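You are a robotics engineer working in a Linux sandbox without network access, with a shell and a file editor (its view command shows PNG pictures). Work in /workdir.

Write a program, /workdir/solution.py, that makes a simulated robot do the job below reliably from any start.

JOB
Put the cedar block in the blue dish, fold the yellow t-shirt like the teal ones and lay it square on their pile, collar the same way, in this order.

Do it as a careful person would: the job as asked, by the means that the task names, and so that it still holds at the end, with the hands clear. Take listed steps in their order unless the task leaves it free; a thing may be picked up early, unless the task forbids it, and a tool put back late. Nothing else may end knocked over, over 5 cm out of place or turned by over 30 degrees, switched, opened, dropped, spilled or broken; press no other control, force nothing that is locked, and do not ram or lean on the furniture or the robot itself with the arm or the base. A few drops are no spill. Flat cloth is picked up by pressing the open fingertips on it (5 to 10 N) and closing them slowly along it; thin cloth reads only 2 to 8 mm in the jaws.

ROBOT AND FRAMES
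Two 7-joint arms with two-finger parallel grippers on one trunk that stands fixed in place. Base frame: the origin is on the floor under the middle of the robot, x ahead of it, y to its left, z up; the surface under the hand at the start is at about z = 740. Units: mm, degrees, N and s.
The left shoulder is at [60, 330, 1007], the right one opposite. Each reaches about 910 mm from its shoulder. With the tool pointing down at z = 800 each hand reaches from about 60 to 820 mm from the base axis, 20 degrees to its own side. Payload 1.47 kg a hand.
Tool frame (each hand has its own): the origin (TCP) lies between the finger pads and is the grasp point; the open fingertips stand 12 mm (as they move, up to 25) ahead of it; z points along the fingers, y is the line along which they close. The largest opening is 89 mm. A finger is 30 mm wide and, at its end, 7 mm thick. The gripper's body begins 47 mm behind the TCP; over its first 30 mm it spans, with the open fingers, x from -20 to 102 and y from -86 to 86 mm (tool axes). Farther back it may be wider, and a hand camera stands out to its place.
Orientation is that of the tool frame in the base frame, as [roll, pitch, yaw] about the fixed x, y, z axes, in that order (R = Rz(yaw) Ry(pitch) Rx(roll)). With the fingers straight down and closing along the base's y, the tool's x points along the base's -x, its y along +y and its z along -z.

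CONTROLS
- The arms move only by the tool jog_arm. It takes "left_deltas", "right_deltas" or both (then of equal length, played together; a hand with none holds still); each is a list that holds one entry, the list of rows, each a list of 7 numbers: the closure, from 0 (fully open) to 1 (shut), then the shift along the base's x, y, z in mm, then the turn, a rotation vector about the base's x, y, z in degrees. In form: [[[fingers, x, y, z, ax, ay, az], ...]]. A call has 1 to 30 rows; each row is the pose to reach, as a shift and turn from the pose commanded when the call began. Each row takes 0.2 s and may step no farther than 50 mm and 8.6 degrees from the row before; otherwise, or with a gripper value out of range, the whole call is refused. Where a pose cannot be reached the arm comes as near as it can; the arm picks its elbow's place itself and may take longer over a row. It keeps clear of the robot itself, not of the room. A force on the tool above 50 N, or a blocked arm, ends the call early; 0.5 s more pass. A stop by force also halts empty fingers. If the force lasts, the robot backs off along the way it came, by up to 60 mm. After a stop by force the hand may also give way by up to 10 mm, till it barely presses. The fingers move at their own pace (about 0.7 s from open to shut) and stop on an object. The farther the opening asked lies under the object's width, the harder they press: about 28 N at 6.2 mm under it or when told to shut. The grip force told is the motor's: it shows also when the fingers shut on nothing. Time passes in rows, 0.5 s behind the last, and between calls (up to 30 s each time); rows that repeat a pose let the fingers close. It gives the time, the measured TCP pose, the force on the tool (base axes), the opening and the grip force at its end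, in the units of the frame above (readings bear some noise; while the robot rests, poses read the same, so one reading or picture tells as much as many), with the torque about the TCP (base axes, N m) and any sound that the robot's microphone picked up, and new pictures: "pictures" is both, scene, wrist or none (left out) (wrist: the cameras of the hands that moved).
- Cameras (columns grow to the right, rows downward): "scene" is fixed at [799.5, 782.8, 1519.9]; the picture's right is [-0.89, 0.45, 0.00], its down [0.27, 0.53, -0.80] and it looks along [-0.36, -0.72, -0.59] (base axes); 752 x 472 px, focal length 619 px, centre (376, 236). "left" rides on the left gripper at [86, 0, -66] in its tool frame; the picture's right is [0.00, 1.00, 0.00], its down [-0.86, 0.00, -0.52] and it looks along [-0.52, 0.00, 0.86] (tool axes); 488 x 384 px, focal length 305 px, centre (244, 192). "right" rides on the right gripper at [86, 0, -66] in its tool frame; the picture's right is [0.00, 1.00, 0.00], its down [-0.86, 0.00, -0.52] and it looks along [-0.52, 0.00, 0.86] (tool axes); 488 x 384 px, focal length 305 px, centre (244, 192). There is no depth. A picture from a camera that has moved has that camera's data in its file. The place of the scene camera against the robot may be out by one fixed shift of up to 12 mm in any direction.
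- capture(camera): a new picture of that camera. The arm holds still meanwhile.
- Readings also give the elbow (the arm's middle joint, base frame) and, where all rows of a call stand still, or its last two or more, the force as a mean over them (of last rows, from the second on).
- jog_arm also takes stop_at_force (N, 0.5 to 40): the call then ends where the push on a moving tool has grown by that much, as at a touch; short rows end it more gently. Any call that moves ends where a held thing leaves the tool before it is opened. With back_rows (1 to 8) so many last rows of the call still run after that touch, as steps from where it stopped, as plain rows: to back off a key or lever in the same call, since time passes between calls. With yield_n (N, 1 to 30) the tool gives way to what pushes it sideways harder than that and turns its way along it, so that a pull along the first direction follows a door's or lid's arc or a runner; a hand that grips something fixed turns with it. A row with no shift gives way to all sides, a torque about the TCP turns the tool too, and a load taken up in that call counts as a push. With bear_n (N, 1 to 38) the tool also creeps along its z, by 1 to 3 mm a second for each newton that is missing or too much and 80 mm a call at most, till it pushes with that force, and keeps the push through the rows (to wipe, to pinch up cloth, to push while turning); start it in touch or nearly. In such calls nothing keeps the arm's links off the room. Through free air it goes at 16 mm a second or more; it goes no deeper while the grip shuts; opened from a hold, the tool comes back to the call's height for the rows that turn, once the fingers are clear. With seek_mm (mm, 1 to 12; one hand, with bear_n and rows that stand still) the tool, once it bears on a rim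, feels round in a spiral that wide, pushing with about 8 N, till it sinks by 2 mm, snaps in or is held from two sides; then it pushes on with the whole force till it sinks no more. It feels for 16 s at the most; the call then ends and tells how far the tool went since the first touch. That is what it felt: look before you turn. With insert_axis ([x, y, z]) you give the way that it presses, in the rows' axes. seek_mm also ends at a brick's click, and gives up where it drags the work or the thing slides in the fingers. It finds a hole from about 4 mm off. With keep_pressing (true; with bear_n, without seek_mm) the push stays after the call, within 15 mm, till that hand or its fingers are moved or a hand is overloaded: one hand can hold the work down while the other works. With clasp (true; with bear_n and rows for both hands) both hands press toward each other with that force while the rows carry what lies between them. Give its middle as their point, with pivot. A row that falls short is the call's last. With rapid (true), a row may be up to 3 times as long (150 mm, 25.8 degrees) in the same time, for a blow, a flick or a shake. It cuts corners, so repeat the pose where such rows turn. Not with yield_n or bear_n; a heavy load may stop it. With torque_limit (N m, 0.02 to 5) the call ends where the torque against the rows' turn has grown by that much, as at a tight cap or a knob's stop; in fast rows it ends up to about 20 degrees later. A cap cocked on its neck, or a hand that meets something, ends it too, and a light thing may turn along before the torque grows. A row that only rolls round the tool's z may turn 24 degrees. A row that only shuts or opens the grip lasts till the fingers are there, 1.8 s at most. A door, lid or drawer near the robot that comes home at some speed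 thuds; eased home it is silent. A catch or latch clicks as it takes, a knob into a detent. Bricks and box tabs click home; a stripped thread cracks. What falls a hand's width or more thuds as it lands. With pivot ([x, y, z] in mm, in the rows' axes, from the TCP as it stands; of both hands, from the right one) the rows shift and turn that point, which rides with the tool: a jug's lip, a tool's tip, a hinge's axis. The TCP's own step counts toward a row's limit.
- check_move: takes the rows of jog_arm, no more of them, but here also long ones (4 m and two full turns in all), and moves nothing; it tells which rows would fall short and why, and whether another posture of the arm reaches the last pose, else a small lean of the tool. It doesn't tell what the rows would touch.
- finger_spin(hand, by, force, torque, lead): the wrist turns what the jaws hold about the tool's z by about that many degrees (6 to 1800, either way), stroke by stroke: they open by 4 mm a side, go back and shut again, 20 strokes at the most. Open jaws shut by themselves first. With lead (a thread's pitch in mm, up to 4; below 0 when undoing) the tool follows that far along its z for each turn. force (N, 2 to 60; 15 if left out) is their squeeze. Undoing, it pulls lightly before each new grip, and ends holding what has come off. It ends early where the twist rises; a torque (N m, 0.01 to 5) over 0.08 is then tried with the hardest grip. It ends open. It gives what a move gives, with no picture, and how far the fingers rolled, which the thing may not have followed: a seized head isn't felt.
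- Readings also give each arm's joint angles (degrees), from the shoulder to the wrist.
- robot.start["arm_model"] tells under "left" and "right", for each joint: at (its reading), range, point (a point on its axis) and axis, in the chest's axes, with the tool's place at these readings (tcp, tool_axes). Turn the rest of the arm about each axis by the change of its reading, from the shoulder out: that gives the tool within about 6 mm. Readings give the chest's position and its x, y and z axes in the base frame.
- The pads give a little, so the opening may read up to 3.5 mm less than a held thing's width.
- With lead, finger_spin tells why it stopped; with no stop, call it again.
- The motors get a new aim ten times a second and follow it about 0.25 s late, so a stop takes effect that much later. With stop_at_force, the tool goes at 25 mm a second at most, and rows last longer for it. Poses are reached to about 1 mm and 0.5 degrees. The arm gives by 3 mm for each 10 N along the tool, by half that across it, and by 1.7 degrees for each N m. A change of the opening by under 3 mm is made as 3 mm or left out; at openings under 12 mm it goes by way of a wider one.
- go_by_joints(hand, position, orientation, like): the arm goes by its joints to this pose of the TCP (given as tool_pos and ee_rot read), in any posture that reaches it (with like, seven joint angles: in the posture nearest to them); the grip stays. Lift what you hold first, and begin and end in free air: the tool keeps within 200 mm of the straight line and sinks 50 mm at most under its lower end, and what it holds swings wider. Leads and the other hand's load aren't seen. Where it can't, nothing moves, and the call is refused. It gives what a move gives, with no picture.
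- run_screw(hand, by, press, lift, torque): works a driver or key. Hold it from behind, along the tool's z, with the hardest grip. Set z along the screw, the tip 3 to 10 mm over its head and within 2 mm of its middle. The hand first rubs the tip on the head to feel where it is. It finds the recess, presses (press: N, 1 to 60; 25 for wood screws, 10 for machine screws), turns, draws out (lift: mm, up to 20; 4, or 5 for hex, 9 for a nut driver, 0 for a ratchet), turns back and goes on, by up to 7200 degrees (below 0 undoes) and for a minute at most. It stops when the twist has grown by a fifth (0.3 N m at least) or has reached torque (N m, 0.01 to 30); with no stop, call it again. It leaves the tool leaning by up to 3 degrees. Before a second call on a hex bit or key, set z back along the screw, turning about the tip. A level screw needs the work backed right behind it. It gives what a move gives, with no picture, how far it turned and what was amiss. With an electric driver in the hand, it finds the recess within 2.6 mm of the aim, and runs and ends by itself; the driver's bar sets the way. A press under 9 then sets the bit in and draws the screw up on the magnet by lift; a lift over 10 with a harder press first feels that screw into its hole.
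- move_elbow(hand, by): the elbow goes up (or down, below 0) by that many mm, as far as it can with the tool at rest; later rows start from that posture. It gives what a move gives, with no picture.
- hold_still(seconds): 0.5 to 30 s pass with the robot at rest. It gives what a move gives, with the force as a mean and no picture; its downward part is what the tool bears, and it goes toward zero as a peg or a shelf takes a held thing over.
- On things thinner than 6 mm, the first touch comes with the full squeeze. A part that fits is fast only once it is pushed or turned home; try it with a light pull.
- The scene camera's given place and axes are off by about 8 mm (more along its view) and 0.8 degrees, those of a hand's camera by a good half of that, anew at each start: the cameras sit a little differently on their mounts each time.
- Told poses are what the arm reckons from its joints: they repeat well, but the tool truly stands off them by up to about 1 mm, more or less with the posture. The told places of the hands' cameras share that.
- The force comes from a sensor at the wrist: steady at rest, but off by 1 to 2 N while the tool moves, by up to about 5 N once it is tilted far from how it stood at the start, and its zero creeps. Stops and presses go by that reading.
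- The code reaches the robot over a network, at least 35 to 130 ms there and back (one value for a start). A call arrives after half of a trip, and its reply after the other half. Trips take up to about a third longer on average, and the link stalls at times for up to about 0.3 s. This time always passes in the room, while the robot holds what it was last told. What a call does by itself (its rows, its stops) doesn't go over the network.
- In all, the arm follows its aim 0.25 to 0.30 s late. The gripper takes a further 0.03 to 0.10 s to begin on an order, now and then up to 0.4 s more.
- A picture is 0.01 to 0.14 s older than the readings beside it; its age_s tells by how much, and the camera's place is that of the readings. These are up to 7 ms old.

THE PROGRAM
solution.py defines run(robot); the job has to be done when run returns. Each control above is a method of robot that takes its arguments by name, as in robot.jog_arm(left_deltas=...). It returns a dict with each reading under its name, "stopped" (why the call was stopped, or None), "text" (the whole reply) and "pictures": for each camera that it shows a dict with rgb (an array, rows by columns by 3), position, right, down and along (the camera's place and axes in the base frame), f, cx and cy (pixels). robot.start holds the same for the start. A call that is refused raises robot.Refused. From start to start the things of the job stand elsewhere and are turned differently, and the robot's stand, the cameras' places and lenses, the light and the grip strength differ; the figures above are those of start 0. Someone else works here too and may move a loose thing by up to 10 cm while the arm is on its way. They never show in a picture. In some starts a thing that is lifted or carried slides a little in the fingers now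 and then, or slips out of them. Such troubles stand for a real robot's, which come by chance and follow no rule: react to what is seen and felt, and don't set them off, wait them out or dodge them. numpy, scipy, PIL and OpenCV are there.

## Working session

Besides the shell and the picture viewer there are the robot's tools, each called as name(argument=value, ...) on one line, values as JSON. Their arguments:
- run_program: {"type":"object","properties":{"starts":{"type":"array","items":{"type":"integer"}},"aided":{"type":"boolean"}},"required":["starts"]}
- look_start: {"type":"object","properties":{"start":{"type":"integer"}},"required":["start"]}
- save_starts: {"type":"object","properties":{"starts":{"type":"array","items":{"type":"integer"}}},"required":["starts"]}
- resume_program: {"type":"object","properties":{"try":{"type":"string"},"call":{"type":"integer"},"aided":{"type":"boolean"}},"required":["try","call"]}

Start 0 reads:
time_s: 0.0
left_tool_pos: [405.4, 530.7, 1065.4]
left_ee_rot: [179.8, -0.2, 179.8]
left_contact_force: [0.0, 0.0, 0.0]
left_wrist_torque: [0.0, 0.0, 0.0]
left_grip_width: 88.7
left_grasp_force: 0.1
left_joint angles: [-29.1, -15.3, -0.7, 116.7, -0.5, 78.8, 150.1]
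left_elbow: [36.2, 318.1, 1302.8]
right_tool_pos: [422.2, -326.4, 1006.2]
right_ee_rot: [-180.0, 0.0, -179.9]
right_contact_force: [0.0, 0.0, 0.0]
right_wrist_torque: [0.0, 0.0, 0.0]
right_grip_width: 88.7
right_grasp_force: 0.1
right_joint angles: [-58.8, -36.0, 47.7, 130.9, 26.6, 76.6, 156.2]
right_elbow: [18.9, -187.0, 1264.9]
chest position: [0.0, 0.0, 1006.9]
chest axes: [[1.0, 0.0004, 0.0], [-0.0004, 1.0, 0.0], [0.0, 0.0, 1.0]]
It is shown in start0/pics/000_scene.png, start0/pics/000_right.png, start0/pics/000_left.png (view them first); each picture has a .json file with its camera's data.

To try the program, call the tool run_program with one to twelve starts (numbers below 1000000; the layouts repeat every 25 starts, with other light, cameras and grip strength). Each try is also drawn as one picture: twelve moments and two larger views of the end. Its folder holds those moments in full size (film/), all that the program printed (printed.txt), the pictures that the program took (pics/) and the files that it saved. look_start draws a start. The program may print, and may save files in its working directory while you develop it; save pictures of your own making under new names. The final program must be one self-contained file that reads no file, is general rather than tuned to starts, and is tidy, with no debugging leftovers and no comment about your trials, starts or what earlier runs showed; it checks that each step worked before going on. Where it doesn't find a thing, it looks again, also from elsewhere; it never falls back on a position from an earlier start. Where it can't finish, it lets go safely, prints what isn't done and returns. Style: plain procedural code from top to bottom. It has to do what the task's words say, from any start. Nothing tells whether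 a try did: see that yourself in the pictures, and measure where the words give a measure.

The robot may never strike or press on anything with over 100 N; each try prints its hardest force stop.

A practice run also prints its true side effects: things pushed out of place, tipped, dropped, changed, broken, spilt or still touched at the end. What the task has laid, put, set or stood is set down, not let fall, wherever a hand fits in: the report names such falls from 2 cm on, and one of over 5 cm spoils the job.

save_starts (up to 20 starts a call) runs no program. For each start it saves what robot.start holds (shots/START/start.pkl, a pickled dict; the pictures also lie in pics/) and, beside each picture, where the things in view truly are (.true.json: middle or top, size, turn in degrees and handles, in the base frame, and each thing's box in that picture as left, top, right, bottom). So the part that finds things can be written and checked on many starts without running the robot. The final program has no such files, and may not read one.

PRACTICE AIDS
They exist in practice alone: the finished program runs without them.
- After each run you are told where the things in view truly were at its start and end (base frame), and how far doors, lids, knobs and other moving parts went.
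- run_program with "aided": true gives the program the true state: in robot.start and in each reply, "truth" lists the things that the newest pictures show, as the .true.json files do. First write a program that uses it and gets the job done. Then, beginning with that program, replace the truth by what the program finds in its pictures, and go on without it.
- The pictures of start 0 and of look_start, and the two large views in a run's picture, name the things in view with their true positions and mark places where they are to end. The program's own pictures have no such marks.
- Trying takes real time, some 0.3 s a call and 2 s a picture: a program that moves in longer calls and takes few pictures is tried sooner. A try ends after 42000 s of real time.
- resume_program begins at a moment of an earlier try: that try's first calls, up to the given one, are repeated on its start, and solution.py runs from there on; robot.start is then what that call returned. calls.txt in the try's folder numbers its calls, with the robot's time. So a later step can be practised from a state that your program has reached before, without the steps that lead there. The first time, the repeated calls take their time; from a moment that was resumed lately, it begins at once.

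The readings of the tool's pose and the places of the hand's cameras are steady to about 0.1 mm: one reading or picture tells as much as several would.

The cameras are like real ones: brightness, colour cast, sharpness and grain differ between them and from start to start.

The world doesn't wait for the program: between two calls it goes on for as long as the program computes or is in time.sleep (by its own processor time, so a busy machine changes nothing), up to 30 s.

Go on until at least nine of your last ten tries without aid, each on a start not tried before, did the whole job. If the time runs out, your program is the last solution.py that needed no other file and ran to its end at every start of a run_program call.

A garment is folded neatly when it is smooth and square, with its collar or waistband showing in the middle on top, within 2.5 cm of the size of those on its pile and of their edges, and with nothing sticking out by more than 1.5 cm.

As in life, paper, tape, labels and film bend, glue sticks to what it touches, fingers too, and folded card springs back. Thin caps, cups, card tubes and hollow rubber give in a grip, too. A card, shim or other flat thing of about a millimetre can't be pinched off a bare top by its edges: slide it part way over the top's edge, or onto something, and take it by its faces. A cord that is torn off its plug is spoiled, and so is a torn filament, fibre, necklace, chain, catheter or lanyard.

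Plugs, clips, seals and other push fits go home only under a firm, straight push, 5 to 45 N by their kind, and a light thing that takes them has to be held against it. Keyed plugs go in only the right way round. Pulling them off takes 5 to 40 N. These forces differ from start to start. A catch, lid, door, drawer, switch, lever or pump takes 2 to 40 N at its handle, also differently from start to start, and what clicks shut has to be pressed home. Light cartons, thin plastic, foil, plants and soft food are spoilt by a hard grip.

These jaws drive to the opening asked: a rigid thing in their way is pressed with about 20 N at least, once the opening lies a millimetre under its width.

```bash
cd /workdir; ls -laR . | head -50; cat start0/pics/*.json; nproc; free -g; python3 -V; pip list 2>/dev/null
```

```text
.:
total 16
drwxr-xr-x  4 agent agent 4096 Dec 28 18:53 .
drwxr-xr-x 22 root  root  4096 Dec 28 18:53 ..
drwxr-xr-x  2 agent agent 4096 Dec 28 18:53 pics
drwxr-xr-x  3 agent agent 4096 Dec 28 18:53 start0

./pics:
total 8
drwxr-xr-x 2 agent agent 4096 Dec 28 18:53 .
drwxr-xr-x 4 agent agent 4096 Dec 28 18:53 ..

./start0:
total 12
drwxr-xr-x 3 agent agent 4096 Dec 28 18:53 .
drwxr-xr-x 4 agent agent 4096 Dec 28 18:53 ..
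drwxr-xr-x 2 agent agent 4096 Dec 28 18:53 pics

./start0/pics:
total 796
drwxr-xr-x 2 agent agent   4096 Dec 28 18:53 .
drwxr-xr-x 3 agent agent   4096 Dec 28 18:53 ..
-rw-r--r-- 1 agent agent    193 Jan  1  1970 000_left.json
-rw-r--r-- 1 agent agent 196657 Jan  1  1970 000_left.png
-rw-r--r-- 1 agent agent    194 Jan  1  1970 000_right.json
-rw-r--r-- 1 agent agent 199598 Jan  1  1970 000_right.png
-rw-r--r-- 1 agent agent    195 Jan  1  1970 000_scene.json
-rw-r--r-- 1 agent agent 393175 Jan  1  1970 000_scene.png
{"position": [320.3, 530.6, 1131.6], "right": [0.0023, 1.0, 0.0035], "down": [0.8573, -0.0037, 0.5148], "along": [0.5148, 0.0017, -0.8573], "f": 305.1, "cx": 244.0, "cy": 192.0, "age_s": 0.041}{"position": [336.2, -325.6, 1072.8], "right": [-0.0023, 1.0, 0.0009], "down": [0.8549, 0.0015, 0.5189], "along": [0.5189, 0.0019, -0.8549], "f": 305.1, "cx": 244.0, "cy": 192.0, "age_s": 0.038}{"position": [799.5, 782.8, 1519.9], "right": [-0.8941, 0.4479, 0.0], "down": [0.2661, 0.5311, -0.8044], "along": [-0.3603, -0.7192, -0.594], "f": 619.0, "cx": 376.0, "cy": 236.0, "age_s": 0.048}2
               total        used        free      shared  buff/cache   available
Mem:               3           0           3           0           0           3
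Swap:              0           0           0
Python 3.13.15
```

View /workdir/start0/pics/000_scene.png

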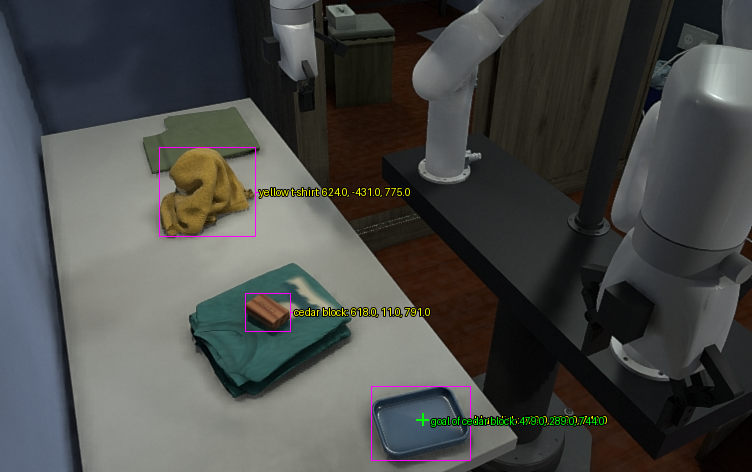

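View /workdir/start0/pics/000_right.png

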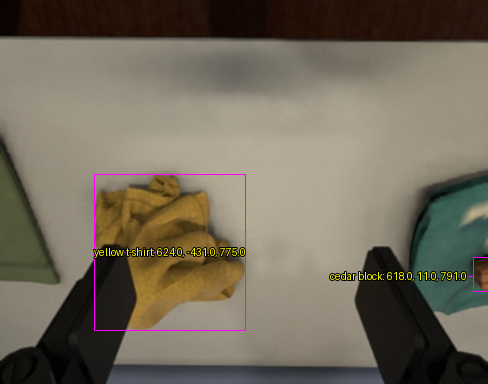

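View /workdir/start0/pics/000_left.png

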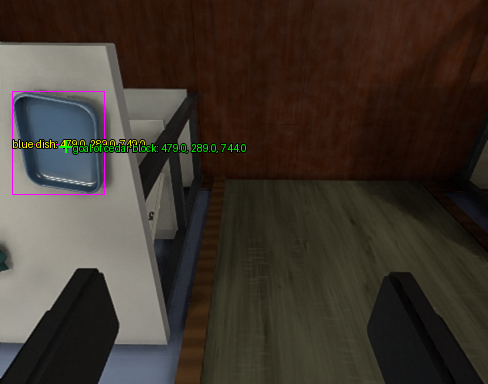

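save_starts(starts=[0,1,2,3,4,5,6,7,8,9,10,11,12,13,14,15,16,17,18,19])

```text
shots/0: start.pkl, pics/000_scene.true.json, pics/000_right.true.json, pics/000_left.true.json
shots/1: start.pkl, pics/000_scene.true.json, pics/000_right.true.json, pics/000_left.true.json
shots/2: start.pkl, pics/000_scene.true.json, pics/000_right.true.json, pics/000_left.true.json
shots/3: start.pkl, pics/000_scene.true.json, pics/000_right.true.json, pics/000_left.true.json
shots/4: start.pkl, pics/000_scene.true.json, pics/000_right.true.json, pics/000_left.true.json
shots/5: start.pkl, pics/000_scene.true.json, pics/000_right.true.json, pics/000_left.true.json
shots/6: start.pkl, pics/000_scene.true.json, pics/000_right.true.json, pics/000_left.true.json
shots/7: start.pkl, pics/000_scene.true.json, pics/000_right.true.json, pics/000_left.true.json
shots/8: start.pkl, pics/000_scene.true.json, pics/000_right.true.json, pics/000_left.true.json
shots/9: start.pkl, pics/000_scene.true.json, pics/000_right.true.json, pics/000_left.true.json
shots/10: start.pkl, pics/000_scene.true.json, pics/000_right.true.json, pics/000_left.true.json
shots/11: start.pkl, pics/000_scene.true.json, pics/000_right.true.json, pics/000_left.true.json
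shots/12: start.pkl, pics/000_scene.true.json, pics/000_right.true.json, pics/000_left.true.json
shots/13: start.pkl, pics/000_scene.true.json, pics/000_right.true.json, pics/000_left.true.json
shots/14: start.pkl, pics/000_scene.true.json, pics/000_right.true.json, pics/000_left.true.json
shots/15: start.pkl, pics/000_scene.true.json, pics/000_right.true.json, pics/000_left.true.json
shots/16: start.pkl, pics/000_scene.true.json, pics/000_right.true.json, pics/000_left.true.json
shots/17: start.pkl, pics/000_scene.true.json, pics/000_right.true.json, pics/000_left.true.json
shots/18: start.pkl, pics/000_scene.true.json, pics/000_right.true.json, pics/000_left.true.json
shots/19: start.pkl, pics/000_scene.true.json, pics/000_right.true.json, pics/000_left.true.json
```

look_start(start=1)

```text
time_s: 0.0
left_tool_pos: [389.5, 42.1, 1081.8]
left_ee_rot: [-179.9, 0.1, 180.0]
left_contact_force: [0.0, 0.0, 0.0]
left_wrist_torque: [0.0, 0.0, 0.0]
left_grip_width: 88.9
left_grasp_force: 0.1
left_joint angles: [33.3, -8.2, 7.2, 106.9, 1.0, 81.1, -139.7]
left_elbow: [65.0, 318.9, 1304.1]
right_tool_pos: [474.5, -358.8, 1029.8]
right_ee_rot: [179.9, 0.0, 180.0]
right_contact_force: [0.0, 0.0, 0.0]
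right_wrist_torque: [0.0, 0.0, 0.0]
right_grip_width: 88.9
right_grasp_force: 0.0
right_joint angles: [-70.9, -24.9, 56.4, 118.6, 21.2, 76.7, 157.8]
right_elbow: [70.2, -224.1, 1284.9]
chest position: [-0.0, 0.0, 1006.9]
chest axes: [[1.0, 0.0, 0.0], [0.0, 1.0, 0.0], [0.0, 0.0, 1.0]]
pictures: runs/002_start1/pics/000_scene.png, runs/002_start1/pics/000_right.png, runs/002_start1/pics/000_left.png
```

save_starts(starts=[20,21,22,23,24,25,26,27,28,29,30,31,32,33,34,35,36,37,38,39])

```text
shots/20: start.pkl, pics/000_scene.true.json, pics/000_right.true.json, pics/000_left.true.json
shots/21: start.pkl, pics/000_scene.true.json, pics/000_right.true.json, pics/000_left.true.json
shots/22: start.pkl, pics/000_scene.true.json, pics/000_right.true.json, pics/000_left.true.json
shots/23: start.pkl, pics/000_scene.true.json, pics/000_right.true.json, pics/000_left.true.json
shots/24: start.pkl, pics/000_scene.true.json, pics/000_right.true.json, pics/000_left.true.json
shots/25: start.pkl, pics/000_scene.true.json, pics/000_right.true.json, pics/000_left.true.json
shots/26: start.pkl, pics/000_scene.true.json, pics/000_right.true.json, pics/000_left.true.json
shots/27: start.pkl, pics/000_scene.true.json, pics/000_right.true.json, pics/000_left.true.json
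shots/28: start.pkl, pics/000_scene.true.json, pics/000_right.true.json, pics/000_left.true.json
shots/29: start.pkl, pics/000_scene.true.json, pics/000_right.true.json, pics/000_left.true.json
shots/30: start.pkl, pics/000_scene.true.json, pics/000_right.true.json, pics/000_left.true.json
shots/31: start.pkl, pics/000_scene.true.json, pics/000_right.true.json, pics/000_left.true.json
shots/32: start.pkl, pics/000_scene.true.json, pics/000_right.true.json, pics/000_left.true.json
shots/33: start.pkl, pics/000_scene.true.json, pics/000_right.true.json, pics/000_left.true.json
shots/34: start.pkl, pics/000_scene.true.json, pics/000_right.true.json, pics/000_left.true.json
shots/35: start.pkl, pics/000_scene.true.json, pics/000_right.true.json, pics/000_left.true.json
shots/36: start.pkl, pics/000_scene.true.json, pics/000_right.true.json, pics/000_left.true.json
shots/37: start.pkl, pics/000_scene.true.json, pics/000_right.true.json, pics/000_left.true.json
shots/38: start.pkl, pics/000_scene.true.json, pics/000_right.true.json, pics/000_left.true.json
shots/39: start.pkl, pics/000_scene.true.json, pics/000_right.true.json, pics/000_left.true.json
```

```bash
cd /workdir; ls shots/0 shots/0/pics; cat shots/0/pics/*.true.json; python3 -c "
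import pickle
d=pickle.load(open('shots/0/start.pkl','rb'))
for k,v in d.items():
    if k!='pictures': print(k,v)
    else: print({c:{a:(b if a!='rgb' else b.shape) for a,b in p.items()} for c,p in v.items()})
"
python3 -c "
import numpy, scipy, cv2, PIL; print(numpy.__version__, scipy.__version__, cv2.__version__, PIL.__version__)"; python3 -c "import matplotlib"; python3 -c "import numba"; python3 -c "import mujoco"; which gcc g++ cc
```

```text
shots/0:
pics
start.pkl

shots/0/pics:
000_left.json
000_left.png
000_left.true.json
000_right.json
000_right.png
000_right.true.json
000_scene.json
000_scene.png
000_scene.true.json
{"time_s": 0.0, "things": [{"name": "cedar block", "centre": [618.0, 11.0, 791.0], "size": [70.0, 40.0, 20.0], "yaw": -66.0, "tilt": 0, "foot_top_z": [781.0, 801.0]}, {"name": "blue dish", "top": [479.0, 289.0, 744.0], "size": [82.0, 112.0], "yaw": 80.0}, {"name": "yellow t-shirt", "centre": [624.0, -431.0, 775.0], "corners": [[533.0, -380.0, 746.0], [538.0, -516.0, 747.0], [697.0, -489.0, 750.0], [716.0, -342.0, 744.0]], "top_z": 868.0, "own_corners": [[647.0, -354.0, 742.0], [647.0, -432.0, 741.0], [524.0, -423.0, 741.0], [709.0, -390.0, 743.0]], "lies_open": 0.17, "neck": [551.0, -508.0, 742.0]}, {"name": "blue dish", "centre": [479.0, 289.0, 749.0], "size": [130.0, 100.0, 18.0], "yaw": 170.0, "tilt": 0, "foot_top_z": [740.0, 758.0], "box": [12, 91, 104, 194]}]}{"time_s": 0.0, "things": [{"name": "cedar block", "centre": [618.0, 11.0, 791.0], "size": [70.0, 40.0, 20.0], "yaw": -66.0, "tilt": 0, "foot_top_z": [781.0, 801.0], "box": [473, 257, 488, 291]}, {"name": "blue dish", "top": [479.0, 289.0, 744.0], "size": [82.0, 112.0], "yaw": 80.0}, {"name": "yellow t-shirt", "centre": [624.0, -431.0, 775.0], "corners": [[533.0, -380.0, 746.0], [538.0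, -516.0, 747.0], [697.0, -489.0, 750.0], [716.0, -342.0, 744.0]], "top_z": 868.0, "own_corners": [[647.0, -354.0, 742.0], [647.0, -432.0, 741.0], [524.0, -423.0, 741.0], [709.0, -390.0, 743.0]], "lies_open": 0.17, "neck": [551.0, -508.0, 742.0], "box": [94, 174, 245, 330]}, {"name": "blue dish", "centre": [479.0, 289.0, 749.0], "size": [130.0, 100.0, 18.0], "yaw": 170.0, "tilt": 0, "foot_top_z": [740.0, 758.0]}]}{"time_s": 0.0, "things": [{"name": "cedar block", "centre": [618.0, 11.0, 791.0], "size": [70.0, 40.0, 20.0], "yaw": -66.0, "tilt": 0, "foot_top_z": [781.0, 801.0], "box": [245, 293, 290, 331]}, {"name": "blue dish", "top": [479.0, 289.0, 744.0], "size": [82.0, 112.0], "yaw": 80.0}, {"name": "yellow t-shirt", "centre": [624.0, -431.0, 775.0], "corners": [[533.0, -380.0, 746.0], [538.0, -516.0, 747.0], [697.0, -489.0, 750.0], [716.0, -342.0, 744.0]], "top_z": 868.0, "own_corners": [[647.0, -354.0, 742.0], [647.0, -432.0, 741.0], [524.0, -423.0, 741.0], [709.0, -390.0, 743.0]], "lies_open": 0.17, "neck": [551.0, -508.0, 742.0], "box": [159, 147, 255, 236]}, {"name": "blue dish", "centre": [479.0, 289.0, 749.0], "size": [130.0, 100.0, 18.0], "yaw": 170.0, "tilt": 0, "foot_top_z": [740.0, 758.0], "box": [371, 386, 470, 460]}]}stopped None
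text time_s: 0.0
left_tool_pos: [405.4, 530.7, 1065.4]
left_ee_rot: [179.8, -0.2, 179.8]
left_contact_force: [0.0, 0.0, 0.0]
left_wrist_torque: [0.0, 0.0, 0.0]
left_grip_width: 88.7
left_grasp_force: 0.1
left_joint angles: [-29.1, -15.3, -0.7, 116.7, -0.5, 78.8, 150.1]
left_elbow: [36.2, 318.1, 1302.8]
right_tool_pos: [422.2, -326.4, 1006.2]
right_ee_rot: [-180.0, 0.0, -179.9]
right_contact_force: [0.0, 0.0, 0.0]
right_wrist_torque: [0.0, 0.0, 0.0]
right_grip_width: 88.7
right_grasp_force: 0.1
right_joint angles: [-58.8, -36.0, 47.7, 130.9, 26.6, 76.6, 156.2]
right_elbow: [18.9, -187.0, 1264.9]
chest position: [0.0, 0.0, 1006.9]
chest axes: [[1.0, 0.0004, 0.0], [-0.0004, 1.0, 0.0], [0.0, 0.0, 1.0]]
time_s 0.0
left_tool_pos [405.4, 530.7, 1065.4]
left_ee_rot [179.8, -0.2, 179.8]
left_contact_force [0.0, 0.0, 0.0]
left_wrist_torque [0.0, 0.0, 0.0]
left_grip_width 88.7
left_grasp_force 0.1
left_joint angles [-29.1, -15.3, -0.7, 116.7, -0.5, 78.8, 150.1]
left_elbow [36.2, 318.1, 1302.8]
right_tool_pos [422.2, -326.4, 1006.2]
right_ee_rot [-180.0, 0.0, -179.9]
right_contact_force [0.0, 0.0, 0.0]
right_wrist_torque [0.0, 0.0, 0.0]
right_grip_width 88.7
right_grasp_force 0.1
right_joint angles [-58.8, -36.0, 47.7, 130.9, 26.6, 76.6, 156.2]
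right_elbow [18.9, -187.0, 1264.9]
chest position [0.0, 0.0, 1006.9]
chest axes [[1.0, 0.0004, 0.0], [-0.0004, 1.0, 0.0], [0.0, 0.0, 1.0]]
{'scene': {'position': array([ 799.5,  782.8, 1519.9]), 'right': array([-0.8941,  0.4479,  0.    ]), 'down': array([ 0.2661,  0.5311, -0.8044]), 'along': array([-0.3603, -0.7192, -0.594 ]), 'f': 619.0, 'cx': 376.0, 'cy': 236.0, 'age_s': 0.048, 'rgb': (472, 752, 3)}, 'right': {'position': array([ 336.2, -325.6, 1072.8]), 'right': array([-2.3e-03,  1.0e+00,  9.0e-04]), 'down': array([0.8549, 0.0015, 0.5189]), 'along': array([ 0.5189,  0.0019, -0.8549]), 'f': 305.1, 'cx': 244.0, 'cy': 192.0, 'age_s': 0.038, 'rgb': (384, 488, 3)}, 'left': {'position': array([ 320.3,  530.6, 1131.6]), 'right': array([0.0023, 1.    , 0.0035]), 'down': array([ 0.8573, -0.0037,  0.5148]), 'along': array([ 0.5148,  0.0017, -0.8573]), 'f': 305.1, 'cx': 244.0, 'cy': 192.0, 'age_s': 0.041, 'rgb': (384, 488, 3)}}
arm_model {'left': {'at': [-29.13, -15.34, -0.72, 116.67, -0.47, 78.78, 150.07], 'range': [[-175.0, 175.0], [-116.0, 118.0], [-175.0, 175.0], [-3.0, 181.0], [-175.0, 175.0], [-95.0, 178.0], [-175.0, 175.0]], 'point': [[60.0, 330.0, 0.0], [60.0, 330.0, 0.0], [-7.7, 292.3, 282.6], [36.2, 317.5, 296.4], [340.7, 492.1, 305.2], [340.7, 492.1, 305.2], [406.3, 530.1, 208.0]], 'axis': [[0.0, 0.0, -1.0], [-0.4867, 0.8735, 0.0], [0.2311, 0.1288, -0.9644], [-0.4973, 0.8676, -0.0033], [-0.851, -0.4871, 0.1964], [-0.4959, 0.8683, 0.0046], [0.004, -0.0031, 1.0]], 'slides': [False, False, False, False, False, False, False], 'tcp': [405.7, 530.6, 58.2], 'tool_axes': [[-1.0, 0.0035, 0.004], [0.0035, 1.0, 0.0031], [-0.004, 0.0031, -1.0]]}, 'right': {'at': [-58.78, -36.0, 47.67, 130.95, 26.56, 76.6, 156.18], 'range': [[-175.0, 175.0], [-116.0, 118.0], [-175.0, 175.0], [-3.0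, 181.0], [-175.0, 175.0], [-95.0, 178.0], [-175.0, 175.0]], 'point': [[60.0, -330.0, 0.0], [60.0, -330.0, 0.0], [-29.3, -182.7, 237.0], [18.7, -187.0, 257.8], [352.4, -296.0, 246.1], [352.4, -296.0, 246.1], [422.0, -326.6, 149.1]], 'axis': [[0.0, 0.0, 1.0], [0.8552, 0.5184, 0.0], [-0.3047, 0.5027, 0.809], [0.2658, 0.8605, -0.4346], [0.8905, -0.3918, -0.2312], [0.4028, 0.9153, 0.0004], [0.0007, 0.0002, -1.0]], 'slides': [False, False, False, False, False, False, False], 'tcp': [422.1, -326.6, -0.7], 'tool_axes': [[-1.0, -0.0012, -0.0007], [-0.0012, 1.0, 0.0002], [0.0007, 0.0002, -1.0]]}}
2.3.5 1.16.1 4.12.0 12.3.0Traceback (most recent call last):
  File "<string>", line 1, in <module>
    import matplotlib
ModuleNotFoundError: No module named 'matplotlib'
Traceback (most recent call last):
  File "<string>", line 1, in <module>
    import numba
ModuleNotFoundError: No module named 'numba'
which: no gcc in (/usr/local/sbin:/usr/local/bin:/usr/sbin:/usr/bin:/sbin:/bin)
which: no g++ in (/usr/local/sbin:/usr/local/bin:/usr/sbin:/usr/bin:/sbin:/bin)
which: no cc in (/usr/local/sbin:/usr/local/bin:/usr/sbin:/usr/bin:/sbin:/bin)
```

```bash
cd /workdir; mkdir -p tmp; cat > tmp/mont.py <<'E'
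import pickle, numpy as np, cv2, json
for g in range(3):
    ims=[]
    for s in range(g*9,g*9+9):
        d=pickle.load(open(f'shots/{s}/start.pkl','rb'))
        im=d['pictures']['scene']['rgb'][:,:,::-1].copy()
        cv2.putText(im,str(s),(10,30),0,1,(0,255,255),2)
        ims.append(cv2.resize(im,None,fx=.8,fy=.8,interpolation=cv2.INTER_AREA))
    cv2.imwrite(f'tmp/m{g}.png',np.vstack([np.hstack(ims[i*3:i*3+3]) for i in range(3)]))
for s in range(40):
    d=pickle.load(open(f'shots/{s}/start.pkl','rb'))
    t=json.load(open(f'shots/{s}/pics/000_scene.true.json'))['things']
    print(s,d['pictures']['scene']['position'],d['pictures']['scene']['along'],d['left_tool_pos'],d['right_tool_pos'],d['chest position'])
    for x in t:
        if 'centre' in x: print('    ',x['name'],x['centre'],x.get('size'),x.get('yaw'),x.get('foot_top_z'),x.get('lies_open'),x.get('top_z'))
E
python3 tmp/mont.py
```

```text
0 [ 799.5  782.8 1519.9] [-0.3603 -0.7192 -0.594 ] [405.4, 530.7, 1065.4] [422.2, -326.4, 1006.2] [0.0, 0.0, 1006.9]
     cedar block [618.0, 11.0, 791.0] [70.0, 40.0, 20.0] -66.0 [781.0, 801.0] None None
     yellow t-shirt [624.0, -431.0, 775.0] None None None 0.17 868.0
     blue dish [479.0, 289.0, 749.0] [130.0, 100.0, 18.0] 170.0 [740.0, 758.0] None None
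1 [  97.2 -680.4 1418.3] [ 0.5212  0.5977 -0.6092] [389.5, 42.1, 1081.8] [474.5, -358.8, 1029.8] [-0.0, 0.0, 1006.9]
     cedar block [561.0, 11.0, 791.0] [70.0, 40.0, 20.0] -81.0 [781.0, 801.0] None None
     yellow t-shirt [627.0, -432.0, 775.0] None None None 0.17 867.0
     folded teal t-shirt [555.0, 9.0, 771.0] [215.0, 244.0, 21.0] -91.0 [761.0, 781.0] None None
     folded teal t-shirt [564.0, 10.0, 750.0] [215.0, 244.0, 21.0] -94.0 [738.0, 762.0] None None
     blue dish [589.0, 219.0, 749.0] [130.0, 100.0, 18.0] -167.0 [740.0, 758.0] None None
2 [ 545.1  832.2 1425.3] [-0.0889 -0.7613 -0.6422] [352.0, 172.1, 1113.2] [443.4, -135.4, 1041.6] [0.0, 0.1, 1006.9]
     cedar block [568.0, 208.0, 791.0] [70.0, 40.0, 20.0] -46.0 [781.0, 801.0] None None
     yellow t-shirt [630.0, -214.0, 775.0] None None None 0.17 868.0
     folded teal t-shirt [565.0, 203.0, 771.0] [215.0, 244.0, 21.0] -57.0 [761.0, 781.0] None None
     folded teal t-shirt [570.0, 212.0, 750.0] [215.0, 244.0, 21.0] -60.0 [738.0, 762.0] None None
3 [  585.9 -1026.6  1745.4] [-0.0551  0.7149 -0.6971] [378.3, 100.0, 1098.4] [360.1, -290.6, 1095.0] [0.2, -0.0, 1007.2]
     cedar block [597.0, 60.0, 791.0] [70.0, 40.0, 20.0] -103.0 [781.0, 801.0] None None
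     yellow t-shirt [700.0, -471.0, 775.0] None None None 0.17 868.0
     folded teal t-shirt [591.0, 59.0, 771.0] [215.0, 244.0, 21.0] -114.0 [761.0, 781.0] None None
     folded teal t-shirt [601.0, 64.0, 750.0] [215.0, 244.0, 21.0] -117.0 [738.0, 762.0] None None
     blue dish [519.0, 282.0, 749.0] [130.0, 100.0, 18.0] 176.0 [740.0, 758.0] None None
4 [ 628.1  487.7 1414.5] [-0.2343 -0.779  -0.5816] [462.7, -1.3, 1105.3] [408.0, -436.3, 1105.7] [0.0, 0.1, 1007.0]
     cedar block [580.0, -235.0, 791.0] [70.0, 40.0, 20.0] -47.0 [781.0, 801.0] None None
     yellow t-shirt [674.0, -701.0, 775.0] None None None 0.17 868.0
     blue dish [538.0, 18.0, 749.0] [130.0, 100.0, 18.0] -157.0 [740.0, 758.0] None None
     folded teal t-shirt [577.0, -240.0, 771.0] [215.0, 244.0, 21.0] -57.0 [761.0, 781.0] None None
     folded teal t-shirt [582.0, -231.0, 750.0] [215.0, 244.0, 21.0] -60.0 [738.0, 762.0] None None
5 [ 621.2 1232.  2042.1] [-0.1547 -0.7033 -0.6938] [432.4, 164.6, 1055.2] [428.7, -174.7, 1054.4] [0.1, -0.0, 1007.0]
     cedar block [483.0, 155.0, 791.0] [70.0, 40.0, 20.0] -101.0 [781.0, 801.0] None None
     yellow t-shirt [591.0, -368.0, 775.0] None None None 0.17 868.0
     folded teal t-shirt [477.0, 155.0, 771.0] [215.0, 244.0, 21.0] -112.0 [761.0, 781.0] None None
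     folded teal t-shirt [487.0, 158.0, 750.0] [215.0, 244.0, 21.0] -114.0 [738.0, 762.0] None None
     blue dish [425.0, 377.0, 749.0] [130.0, 100.0, 18.0] 169.0 [740.0, 758.0] None None
6 [ 597.1 -339.6 1631.5] [-0.1628  0.4945 -0.8538] [405.9, 222.4, 1033.1] [372.3, -120.8, 1074.0] [-0.0, -0.1, 1007.0]
     cedar block [594.0, 212.0, 791.0] [70.0, 40.0, 20.0] -79.0 [781.0, 801.0] None None
     yellow t-shirt [688.0, -166.0, 775.0] None None None 0.17 868.0
     folded teal t-shirt [588.0, 209.0, 771.0] [215.0, 244.0, 21.0] -90.0 [761.0, 781.0] None None
     folded teal t-shirt [597.0, 213.0, 750.0] [215.0, 244.0, 21.0] -92.0 [738.0, 762.0] None None
     blue dish [579.0, 479.0, 749.0] [130.0, 100.0, 18.0] -153.0 [740.0, 758.0] None None
7 [  666.4 -1121.8  1679. ] [-0.1756  0.733  -0.6572] [462.5, 22.0, 1109.4] [447.3, -459.2, 1028.1] [-0.1, 0.2, 1007.0]
     cedar block [586.0, -138.0, 791.0] [70.0, 40.0, 20.0] -53.0 [781.0, 801.0] None None
     yellow t-shirt [621.0, -540.0, 775.0] None None None 0.17 868.0
     folded teal t-shirt [582.0, -143.0, 771.0] [215.0, 244.0, 21.0] -64.0 [761.0, 781.0] None None
     blue dish [411.0, 169.0, 749.0] [130.0, 100.0, 18.0] -176.0 [740.0, 758.0] None None
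     folded teal t-shirt [589.0, -134.0, 750.0] [215.0, 244.0, 21.0] -67.0 [738.0, 762.0] None None
8 [ 577.9 -759.6 1534.4] [-0.0874  0.6552 -0.7504] [496.9, 45.2, 1106.5] [410.1, -342.2, 1079.9] [-0.0, -0.0, 1007.1]
     cedar block [564.0, 0.0, 791.0] [70.0, 40.0, 20.0] -84.0 [781.0, 801.0] None None
     yellow t-shirt [696.0, -486.0, 775.0] None None None 0.17 868.0
     folded teal t-shirt [558.0, -3.0, 771.0] [215.0, 244.0, 21.0] -94.0 [761.0, 781.0] None None
     folded teal t-shirt [568.0, -4.0, 750.0] [215.0, 244.0, 21.0] -97.0 [738.0, 762.0] None None
     blue dish [510.0, 228.0, 749.0] [130.0, 100.0, 18.0] 159.0 [740.0, 758.0] None None
9 [ 747.9 -833.6 1870.9] [-0.1698  0.5763 -0.7994] [381.0, 90.5, 1107.9] [481.0, -347.0, 1021.6] [0.0, -0.0, 1007.0]
     cedar block [551.0, 85.0, 791.0] [70.0, 40.0, 20.0] -84.0 [781.0, 801.0] None None
     yellow t-shirt [635.0, -459.0, 775.0] None None None 0.17 868.0
     folded teal t-shirt [545.0, 83.0, 771.0] [215.0, 244.0, 21.0] -95.0 [761.0, 781.0] None None
     folded teal t-shirt [554.0, 81.0, 750.0] [215.0, 244.0, 21.0] -98.0 [738.0, 762.0] None None
10 [ 561.7  766.9 1900.5] [-0.0975 -0.6002 -0.7939] [370.4, 127.4, 1105.7] [539.7, -298.6, 1020.6] [-0.0, -0.1, 1007.0]
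     cedar block [567.0, 83.0, 791.0] [70.0, 40.0, 20.0] -101.0 [781.0, 801.0] None None
     yellow t-shirt [729.0, -373.0, 775.0] None None None 0.17 868.0
     folded teal t-shirt [561.0, 83.0, 771.0] [215.0, 244.0, 21.0] -112.0 [761.0, 781.0] None None
     folded teal t-shirt [571.0, 86.0, 750.0] [215.0, 244.0, 21.0] -114.0 [738.0, 762.0] None None
     blue dish [515.0, 319.0, 749.0] [130.0, 100.0, 18.0] -169.0 [740.0, 758.0] None None
11 [ 824.  -409.6 1687.2] [-0.309   0.3576 -0.8813] [437.3, 150.8, 1068.7] [411.6, -211.8, 1019.8] [0.3, -0.0, 1007.0]
     cedar block [602.0, 85.0, 791.0] [70.0, 40.0, 20.0] -72.0 [781.0, 801.0] None None
     yellow t-shirt [826.0, -330.0, 775.0] None None None 0.17 868.0
     folded teal t-shirt [597.0, 81.0, 771.0] [215.0, 244.0, 21.0] -82.0 [761.0, 781.0] None None
     folded teal t-shirt [609.0, 92.0, 750.0] [215.0, 244.0, 21.0] -85.0 [738.0, 762.0] None None
     blue dish [517.0, 384.0, 749.0] [130.0, 100.0, 18.0] 174.0 [740.0, 758.0] None None
12 [  689.3 -1272.5  1727.8] [-0.1731  0.6892 -0.7035] [462.7, -15.3, 1068.2] [380.7, -515.4, 1086.7] [0.0, 0.1, 1006.7]
     cedar block [582.0, -327.0, 791.0] [70.0, 40.0, 20.0] -103.0 [781.0, 801.0] None None
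     yellow t-shirt [565.0, -755.0, 775.0] None None None 0.17 868.0
     blue dish [391.0, -80.0, 749.0] [130.0, 100.0, 18.0] 153.0 [740.0, 758.0] None None
     folded teal t-shirt [576.0, -327.0, 771.0] [215.0, 244.0, 21.0] -114.0 [761.0, 781.0] None None
     folded teal t-shirt [586.0, -322.0, 750.0] [215.0, 244.0, 21.0] -117.0 [738.0, 762.0] None None
13 [ 511.3 1157.8 1567. ] [-0.1826 -0.8157 -0.5489] [465.7, 225.8, 1039.4] [423.8, -186.7, 1057.8] [0.0, -0.1, 1006.9]
     cedar block [506.0, 148.0, 791.0] [70.0, 40.0, 20.0] -103.0 [781.0, 801.0] None None
     yellow t-shirt [539.0, -323.0, 775.0] None None None 0.17 867.0
     folded teal t-shirt [500.0, 148.0, 771.0] [215.0, 244.0, 21.0] -114.0 [761.0, 781.0] None None
     folded teal t-shirt [510.0, 152.0, 750.0] [215.0, 244.0, 21.0] -117.0 [738.0, 762.0] None None
     blue dish [333.0, 418.0, 749.0] [130.0, 100.0, 18.0] -144.0 [740.0, 758.0] None None
14 [-150.9 -612.6 1911.9] [ 0.4804  0.4282 -0.7654] [380.9, 90.1, 1098.9] [421.9, -327.4, 1071.7] [-0.1, -0.1, 1006.9]
     cedar block [527.0, 41.0, 791.0] [70.0, 40.0, 20.0] -96.0 [781.0, 801.0] None None
     yellow t-shirt [592.0, -444.0, 775.0] None None None 0.17 868.0
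     folded teal t-shirt [521.0, 40.0, 771.0] [215.0, 244.0, 21.0] -107.0 [761.0, 781.0] None None
     folded teal t-shirt [531.0, 40.0, 750.0] [215.0, 244.0, 21.0] -109.0 [738.0, 762.0] None None
     blue dish [429.0, 268.0, 749.0] [130.0, 100.0, 18.0] 161.0 [740.0, 758.0] None None
15 [ 627.4 1231.8 1935. ] [-0.0617 -0.7665 -0.6392] [455.2, 84.1, 1033.3] [480.4, -345.2, 1032.1] [0.0, -0.1, 1007.0]
     cedar block [612.0, 35.0, 791.0] [70.0, 40.0, 20.0] -48.0 [781.0, 801.0] None None
     yellow t-shirt [628.0, -376.0, 776.0] None None None 0.17 869.0
     folded teal t-shirt [609.0, 30.0, 771.0] [215.0, 244.0, 21.0] -59.0 [761.0, 781.0] None None
     folded teal t-shirt [615.0, 39.0, 750.0] [215.0, 244.0, 21.0] -61.0 [738.0, 762.0] None None
     blue dish [648.0, 270.0, 749.0] [130.0, 100.0, 18.0] 161.0 [740.0, 758.0] None None
16 [ 797.   166.3 1631.7] [-0.3847 -0.4721 -0.7932] [454.1, -88.3, 1046.1] [381.5, -514.5, 1091.9] [-0.1, -0.2, 1007.0]
     cedar block [700.0, -138.0, 791.0] [70.0, 40.0, 20.0] -56.0 [781.0, 801.0] None None
     yellow t-shirt [673.0, -662.0, 775.0] None None None 0.17 868.0
     blue dish [458.0, -20.0, 749.0] [130.0, 100.0, 18.0] -179.0 [740.0, 758.0] None None
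     folded teal t-shirt [697.0, -143.0, 771.0] [215.0, 244.0, 21.0] -67.0 [761.0, 781.0] None None
     folded teal t-shirt [704.0, -133.0, 750.0] [215.0, 244.0, 21.0] -70.0 [738.0, 762.0] None None
17 [ 623.9  437.4 1526.4] [-0.0993 -0.6773 -0.729 ] [387.4, 60.0, 1051.5] [379.6, -375.8, 1076.6] [0.1, 0.0, 1007.0]
     cedar block [721.0, -96.0, 791.0] [70.0, 40.0, 20.0] -81.0 [781.0, 801.0] None None
     yellow t-shirt [797.0, -485.0, 775.0] None None None 0.17 867.0
18 [ 703.  -691.9 1358.6] [-0.3195  0.7164 -0.6202] [374.2, 116.6, 1080.0] [527.1, -308.9, 1020.4] [-0.0, 0.2, 1007.0]
     cedar block [521.0, 57.0, 791.0] [70.0, 40.0, 20.0] -108.0 [781.0, 801.0] None None
     yellow t-shirt [633.0, -347.0, 775.0] None None None 0.17 867.0
     folded teal t-shirt [515.0, 57.0, 771.0] [215.0, 244.0, 21.0] -119.0 [761.0, 781.0] None None
     folded teal t-shirt [525.0, 61.0, 750.0] [215.0, 244.0, 21.0] -121.0 [738.0, 762.0] None None
     blue dish [571.0, 307.0, 749.0] [130.0, 100.0, 18.0] 178.0 [740.0, 758.0] None None
     folded green shorts [449.0, -678.0, 748.0] [317.0, 278.0, 16.0] -91.0 [737.0, 758.0] None None
19 [ 644.9 -576.4 1632.8] [-0.2486  0.4771 -0.8429] [460.8, 40.7, 1014.2] [386.0, -253.5, 1054.5] [0.0, -0.1, 1007.0]
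     cedar block [475.0, 37.0, 791.0] [70.0, 40.0, 20.0] -66.0 [781.0, 801.0] None None
     yellow t-shirt [665.0, -436.0, 775.0] None None None 0.17 867.0
     folded teal t-shirt [470.0, 34.0, 771.0] [215.0, 244.0, 21.0] -77.0 [761.0, 781.0] None None
     folded teal t-shirt [481.0, 46.0, 750.0] [215.0, 244.0, 21.0] -79.0 [738.0, 762.0] None None
     blue dish [495.0, 269.0, 749.0] [130.0, 100.0, 18.0] 167.0 [740.0, 758.0] None None
20 [ 738.4  850.8 1782.3] [-0.2732 -0.657  -0.7026] [445.0, 128.2, 1054.2] [397.2, -236.7, 1057.5] [-0.0, 0.0, 1006.9]
     cedar block [633.0, 77.0, 791.0] [70.0, 40.0, 20.0] -79.0 [781.0, 801.0] None None
     yellow t-shirt [676.0, -392.0, 775.0] None None None 0.17 867.0
     folded teal t-shirt [627.0, 75.0, 771.0] [215.0, 244.0, 21.0] -90.0 [761.0, 781.0] None None
     blue dish [433.0, 311.0, 749.0] [130.0, 100.0, 18.0] 176.0 [740.0, 758.0] None None
     folded teal t-shirt [636.0, 78.0, 750.0] [215.0, 244.0, 21.0] -93.0 [738.0, 762.0] None None
21 [ 424.3 -503.5 1601.9] [ 0.2406  0.5967 -0.7656] [435.7, 155.5, 1069.9] [438.4, -147.4, 1047.1] [-0.0, 0.0, 1007.0]
     cedar block [607.0, 174.0, 791.0] [70.0, 40.0, 20.0] -84.0 [781.0, 801.0] None None
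     yellow t-shirt [770.0, -311.0, 775.0] None None None 0.17 867.0
     folded teal t-shirt [601.0, 172.0, 771.0] [215.0, 244.0, 21.0] -95.0 [761.0, 781.0] None None
     folded teal t-shirt [610.0, 170.0, 750.0] [215.0, 244.0, 21.0] -98.0 [738.0, 762.0] None None
22 [ 651.   454.3 1603.7] [-0.2866 -0.5379 -0.7928] [390.3, 28.6, 1063.0] [416.8, -275.2, 1021.3] [-0.0, 0.0, 1007.0]
     cedar block [554.0, 27.0, 791.0] [70.0, 40.0, 20.0] -55.0 [781.0, 801.0] None None
     yellow t-shirt [549.0, -436.0, 775.0] None None None 0.17 868.0
     folded teal t-shirt [550.0, 22.0, 771.0] [215.0, 244.0, 21.0] -66.0 [761.0, 781.0] None None
     folded teal t-shirt [557.0, 31.0, 750.0] [215.0, 244.0, 21.0] -69.0 [738.0, 762.0] None None
     blue dish [489.0, 251.0, 749.0] [130.0, 100.0, 18.0] 168.0 [740.0, 758.0] None None
23 [ 347.1 -565.  1711.2] [ 0.3467  0.4487 -0.8237] [413.8, 518.5, 1074.6] [384.4, -258.5, 1116.8] [-0.0, 0.1, 1006.7]
     cedar block [671.0, -43.0, 791.0] [70.0, 40.0, 20.0] -87.0 [781.0, 801.0] None None
     yellow t-shirt [814.0, -493.0, 775.0] None None None 0.17 868.0
24 [ 679.3 -570.1 1704.1] [-0.2201  0.4466 -0.8673] [403.9, 534.6, 1062.9] [446.6, -336.4, 1016.0] [-0.0, -0.1, 1007.0]
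     cedar block [541.0, 58.0, 791.0] [70.0, 40.0, 20.0] -103.0 [781.0, 801.0] None None
     yellow t-shirt [678.0, -480.0, 775.0] None None None 0.18 868.0
     blue dish [536.0, 294.0, 749.0] [130.0, 100.0, 18.0] 172.0 [740.0, 758.0] None None
25 [ 709.2 -546.5 1665.2] [-0.2551  0.4603 -0.8503] [450.7, 104.7, 1047.6] [383.3, -257.6, 1087.6] [0.0, 0.0, 1007.0]
     cedar block [618.0, 11.0, 791.0] [70.0, 40.0, 20.0] -66.0 [781.0, 801.0] None None
     yellow t-shirt [624.0, -431.0, 775.0] None None None 0.17 868.0
     folded teal t-shirt [613.0, 7.0, 771.0] [215.0, 244.0, 21.0] -76.0 [761.0, 781.0] None None
     folded teal t-shirt [624.0, 20.0, 750.0] [215.0, 244.0, 21.0] -79.0 [738.0, 762.0] None None
     blue dish [479.0, 289.0, 749.0] [130.0, 100.0, 18.0] 170.0 [740.0, 758.0] None None
26 [ 659.6  651.3 1383.1] [-0.2199 -0.7806 -0.5851] [381.5, 89.1, 1094.3] [367.8, -280.9, 1109.7] [0.2, -0.0, 1007.0]
     cedar block [561.0, 11.0, 791.0] [70.0, 40.0, 20.0] -81.0 [781.0, 801.0] None None
     yellow t-shirt [627.0, -432.0, 775.0] None None None 0.17 867.0
     folded teal t-shirt [555.0, 9.0, 771.0] [215.0, 244.0, 21.0] -91.0 [761.0, 781.0] None None
     folded teal t-shirt [564.0, 11.0, 750.0] [215.0, 244.0, 21.0] -94.0 [738.0, 762.0] None None
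     blue dish [589.0, 219.0, 749.0] [130.0, 100.0, 18.0] -167.0 [740.0, 758.0] None None
27 [ 792.7  563.  1623.9] [-0.3179 -0.4882 -0.8128] [428.3, 175.0, 1071.5] [426.7, -179.0, 1028.0] [0.0, -0.0, 1007.0]
     cedar block [568.0, 208.0, 791.0] [70.0, 40.0, 20.0] -46.0 [781.0, 801.0] None None
     yellow t-shirt [630.0, -214.0, 775.0] None None None 0.17 868.0
     folded teal t-shirt [565.0, 203.0, 771.0] [215.0, 244.0, 21.0] -57.0 [761.0, 781.0] None None
     folded teal t-shirt [570.0, 212.0, 750.0] [215.0, 244.0, 21.0] -60.0 [738.0, 762.0] None None
28 [  682.1 -1030.4  1742.3] [-0.1628  0.6989 -0.6965] [503.8, 593.4, 986.0] [376.8, -268.4, 1077.4] [-0.1, 0.0, 1006.9]
     cedar block [597.0, 60.0, 791.0] [70.0, 40.0, 20.0] -103.0 [781.0, 801.0] None None
     yellow t-shirt [700.0, -471.0, 775.0] None None None 0.17 868.0
     blue dish [519.0, 282.0, 749.0] [130.0, 100.0, 18.0] 176.0 [740.0, 758.0] None None
29 [ 760.2 -800.8 1634.6] [-0.2729  0.4639 -0.8428] [391.2, -29.0, 1068.7] [414.0, -444.7, 1076.0] [0.2, -0.1, 1006.9]
     cedar block [580.0, -235.0, 791.0] [70.0, 40.0, 20.0] -47.0 [781.0, 801.0] None None
     yellow t-shirt [674.0, -701.0, 775.0] None None None 0.17 868.0
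     blue dish [538.0, 18.0, 749.0] [130.0, 100.0, 18.0] -157.0 [740.0, 758.0] None None
     folded teal t-shirt [577.0, -240.0, 771.0] [215.0, 244.0, 21.0] -57.0 [761.0, 781.0] None None
     folded teal t-shirt [582.0, -231.0, 750.0] [215.0, 244.0, 21.0] -60.0 [738.0, 762.0] None None
30 [ 247.3 1074.3 1609.5] [ 0.0764 -0.8084 -0.5836] [378.8, 98.5, 1079.1] [409.0, -216.4, 1035.5] [-0.0, 0.0, 1007.0]
     cedar block [483.0, 155.0, 791.0] [70.0, 40.0, 20.0] -101.0 [781.0, 801.0] None None
     yellow t-shirt [591.0, -368.0, 775.0] None None None 0.17 868.0
     folded teal t-shirt [477.0, 155.0, 771.0] [215.0, 244.0, 21.0] -112.0 [761.0, 781.0] None None
     folded teal t-shirt [487.0, 158.0, 750.0] [215.0, 244.0, 21.0] -114.0 [738.0, 762.0] None None
     blue dish [425.0, 377.0, 749.0] [130.0, 100.0, 18.0] 169.0 [740.0, 758.0] None None
31 [ 719.1 -523.8 1473.8] [-0.3198  0.6931 -0.646 ] [315.9, 638.6, 1107.2] [443.7, -131.7, 1008.9] [-0.1, 0.1, 1007.1]
     cedar block [594.0, 212.0, 791.0] [70.0, 40.0, 20.0] -79.0 [781.0, 801.0] None None
     yellow t-shirt [688.0, -166.0, 775.0] None None None 0.17 868.0
     folded teal t-shirt [588.0, 209.0, 771.0] [215.0, 244.0, 21.0] -90.0 [761.0, 781.0] None None
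32 [ 412.4 -745.1 1614.9] [ 0.0589  0.5921 -0.8037] [489.5, 4.9, 1076.9] [422.4, -503.1, 1037.0] [-0.1, -0.1, 1007.2]
     cedar block [586.0, -138.0, 791.0] [70.0, 40.0, 20.0] -53.0 [781.0, 801.0] None None
     yellow t-shirt [621.0, -540.0, 775.0] None None None 0.17 868.0
     folded teal t-shirt [582.0, -143.0, 771.0] [215.0, 244.0, 21.0] -64.0 [761.0, 781.0] None None
     folded teal t-shirt [589.0, -134.0, 750.0] [215.0, 244.0, 21.0] -67.0 [738.0, 762.0] None None
     blue dish [411.0, 169.0, 749.0] [130.0, 100.0, 18.0] -176.0 [740.0, 758.0] None None
33 [  406.4 -1181.2  1550.9] [ 0.0939  0.8318 -0.5471] [462.7, 0.4, 1110.8] [375.2, -270.6, 1115.2] [-0.0, 0.0, 1006.9]
     cedar block [564.0, 0.0, 791.0] [70.0, 40.0, 20.0] -84.0 [781.0, 801.0] None None
     yellow t-shirt [696.0, -486.0, 775.0] None None None 0.17 868.0
     folded teal t-shirt [558.0, -3.0, 771.0] [215.0, 244.0, 21.0] -94.0 [761.0, 781.0] None None
     folded teal t-shirt [568.0, -4.0, 750.0] [215.0, 244.0, 21.0] -97.0 [738.0, 762.0] None None
     blue dish [510.0, 228.0, 749.0] [130.0, 100.0, 18.0] 159.0 [740.0, 758.0] None None
34 [ 675.3 -767.4 1446.9] [-0.1821  0.7071 -0.6833] [443.8, 131.8, 1049.3] [384.9, -257.1, 1115.7] [-0.0, -0.1, 1007.1]
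     cedar block [551.0, 85.0, 791.0] [70.0, 40.0, 20.0] -84.0 [781.0, 801.0] None None
     yellow t-shirt [635.0, -459.0, 775.0] None None None 0.17 868.0
     folded teal t-shirt [545.0, 83.0, 771.0] [215.0, 244.0, 21.0] -95.0 [761.0, 781.0] None None
     folded teal t-shirt [554.0, 81.0, 750.0] [215.0, 244.0, 21.0] -98.0 [738.0, 762.0] None None
     blue dish [648.0, 281.0, 749.0] [130.0, 100.0, 18.0] -177.0 [740.0, 758.0] None None
35 [ 735.2  669.3 1460.6] [-0.341  -0.6864 -0.6424] [447.1, 119.3, 1028.8] [388.5, -252.1, 1100.7] [-0.2, -0.0, 1007.1]
     cedar block [567.0, 83.0, 791.0] [70.0, 40.0, 20.0] -101.0 [781.0, 801.0] None None
     yellow t-shirt [729.0, -373.0, 775.0] None None None 0.17 868.0
     folded teal t-shirt [561.0, 83.0, 771.0] [215.0, 244.0, 21.0] -112.0 [761.0, 781.0] None None
     folded teal t-shirt [571.0, 86.0, 750.0] [215.0, 244.0, 21.0] -114.0 [738.0, 762.0] None None
     blue dish [515.0, 319.0, 749.0] [130.0, 100.0, 18.0] -169.0 [740.0, 758.0] None None
36 [ 861.2 -736.8 1886.5] [-0.2762  0.5264 -0.8041] [451.1, 104.1, 1044.9] [404.0, -225.3, 1081.0] [-0.1, -0.1, 1006.9]
     cedar block [602.0, 85.0, 791.0] [70.0, 40.0, 20.0] -72.0 [781.0, 801.0] None None
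     yellow t-shirt [826.0, -330.0, 775.0] None None None 0.17 868.0
     folded teal t-shirt [597.0, 81.0, 771.0] [215.0, 244.0, 21.0] -82.0 [761.0, 781.0] None None
     folded teal t-shirt [609.0, 92.0, 750.0] [215.0, 244.0, 21.0] -85.0 [738.0, 762.0] None None
     blue dish [517.0, 384.0, 749.0] [130.0, 100.0, 18.0] 174.0 [740.0, 758.0] None None
37 [  17.5 -874.4 1558. ] [ 0.4728  0.521  -0.7106] [462.6, -20.4, 1008.1] [334.4, -393.4, 1115.9] [0.1, -0.0, 1007.0]
     cedar block [583.0, -326.0, 791.0] [70.0, 40.0, 20.0] -103.0 [781.0, 801.0] None None
     yellow t-shirt [565.0, -755.0, 775.0] None None None 0.17 868.0
     blue dish [391.0, -79.0, 749.0] [130.0, 100.0, 18.0] 153.0 [740.0, 758.0] None None
     folded teal t-shirt [576.0, -327.0, 771.0] [215.0, 244.0, 21.0] -114.0 [761.0, 781.0] None None
     folded teal t-shirt [586.0, -322.0, 750.0] [215.0, 244.0, 21.0] -117.0 [738.0, 762.0] None None
38 [ 117.6  800.9 1461.6] [ 0.2024 -0.7189 -0.665 ] [416.7, 201.2, 1070.5] [414.2, -206.3, 1063.1] [0.1, 0.1, 1006.8]
     cedar block [506.0, 148.0, 791.0] [70.0, 40.0, 20.0] -103.0 [781.0, 801.0] None None
     yellow t-shirt [539.0, -323.0, 775.0] None None None 0.17 867.0
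     folded teal t-shirt [500.0, 148.0, 771.0] [215.0, 244.0, 21.0] -114.0 [761.0, 781.0] None None
     folded teal t-shirt [510.0, 152.0, 750.0] [215.0, 244.0, 21.0] -117.0 [738.0, 762.0] None None
     blue dish [333.0, 418.0, 749.0] [130.0, 100.0, 18.0] -144.0 [740.0, 758.0] None None
39 [ 563.4 -650.5 1608.2] [-0.0837  0.5871 -0.8052] [384.0, 77.4, 1085.8] [452.3, -356.7, 1015.8] [0.1, -0.0, 1007.1]
     cedar block [527.0, 41.0, 791.0] [70.0, 40.0, 20.0] -96.0 [781.0, 801.0] None None
     yellow t-shirt [592.0, -444.0, 775.0] None None None 0.17 868.0
     folded teal t-shirt [521.0, 40.0, 771.0] [215.0, 244.0, 21.0] -107.0 [761.0, 781.0] None None
     folded teal t-shirt [531.0, 40.0, 750.0] [215.0, 244.0, 21.0] -109.0 [738.0, 762.0] None None
     blue dish [429.0, 268.0, 749.0] [130.0, 100.0, 18.0] 161.0 [740.0, 758.0] None None
```

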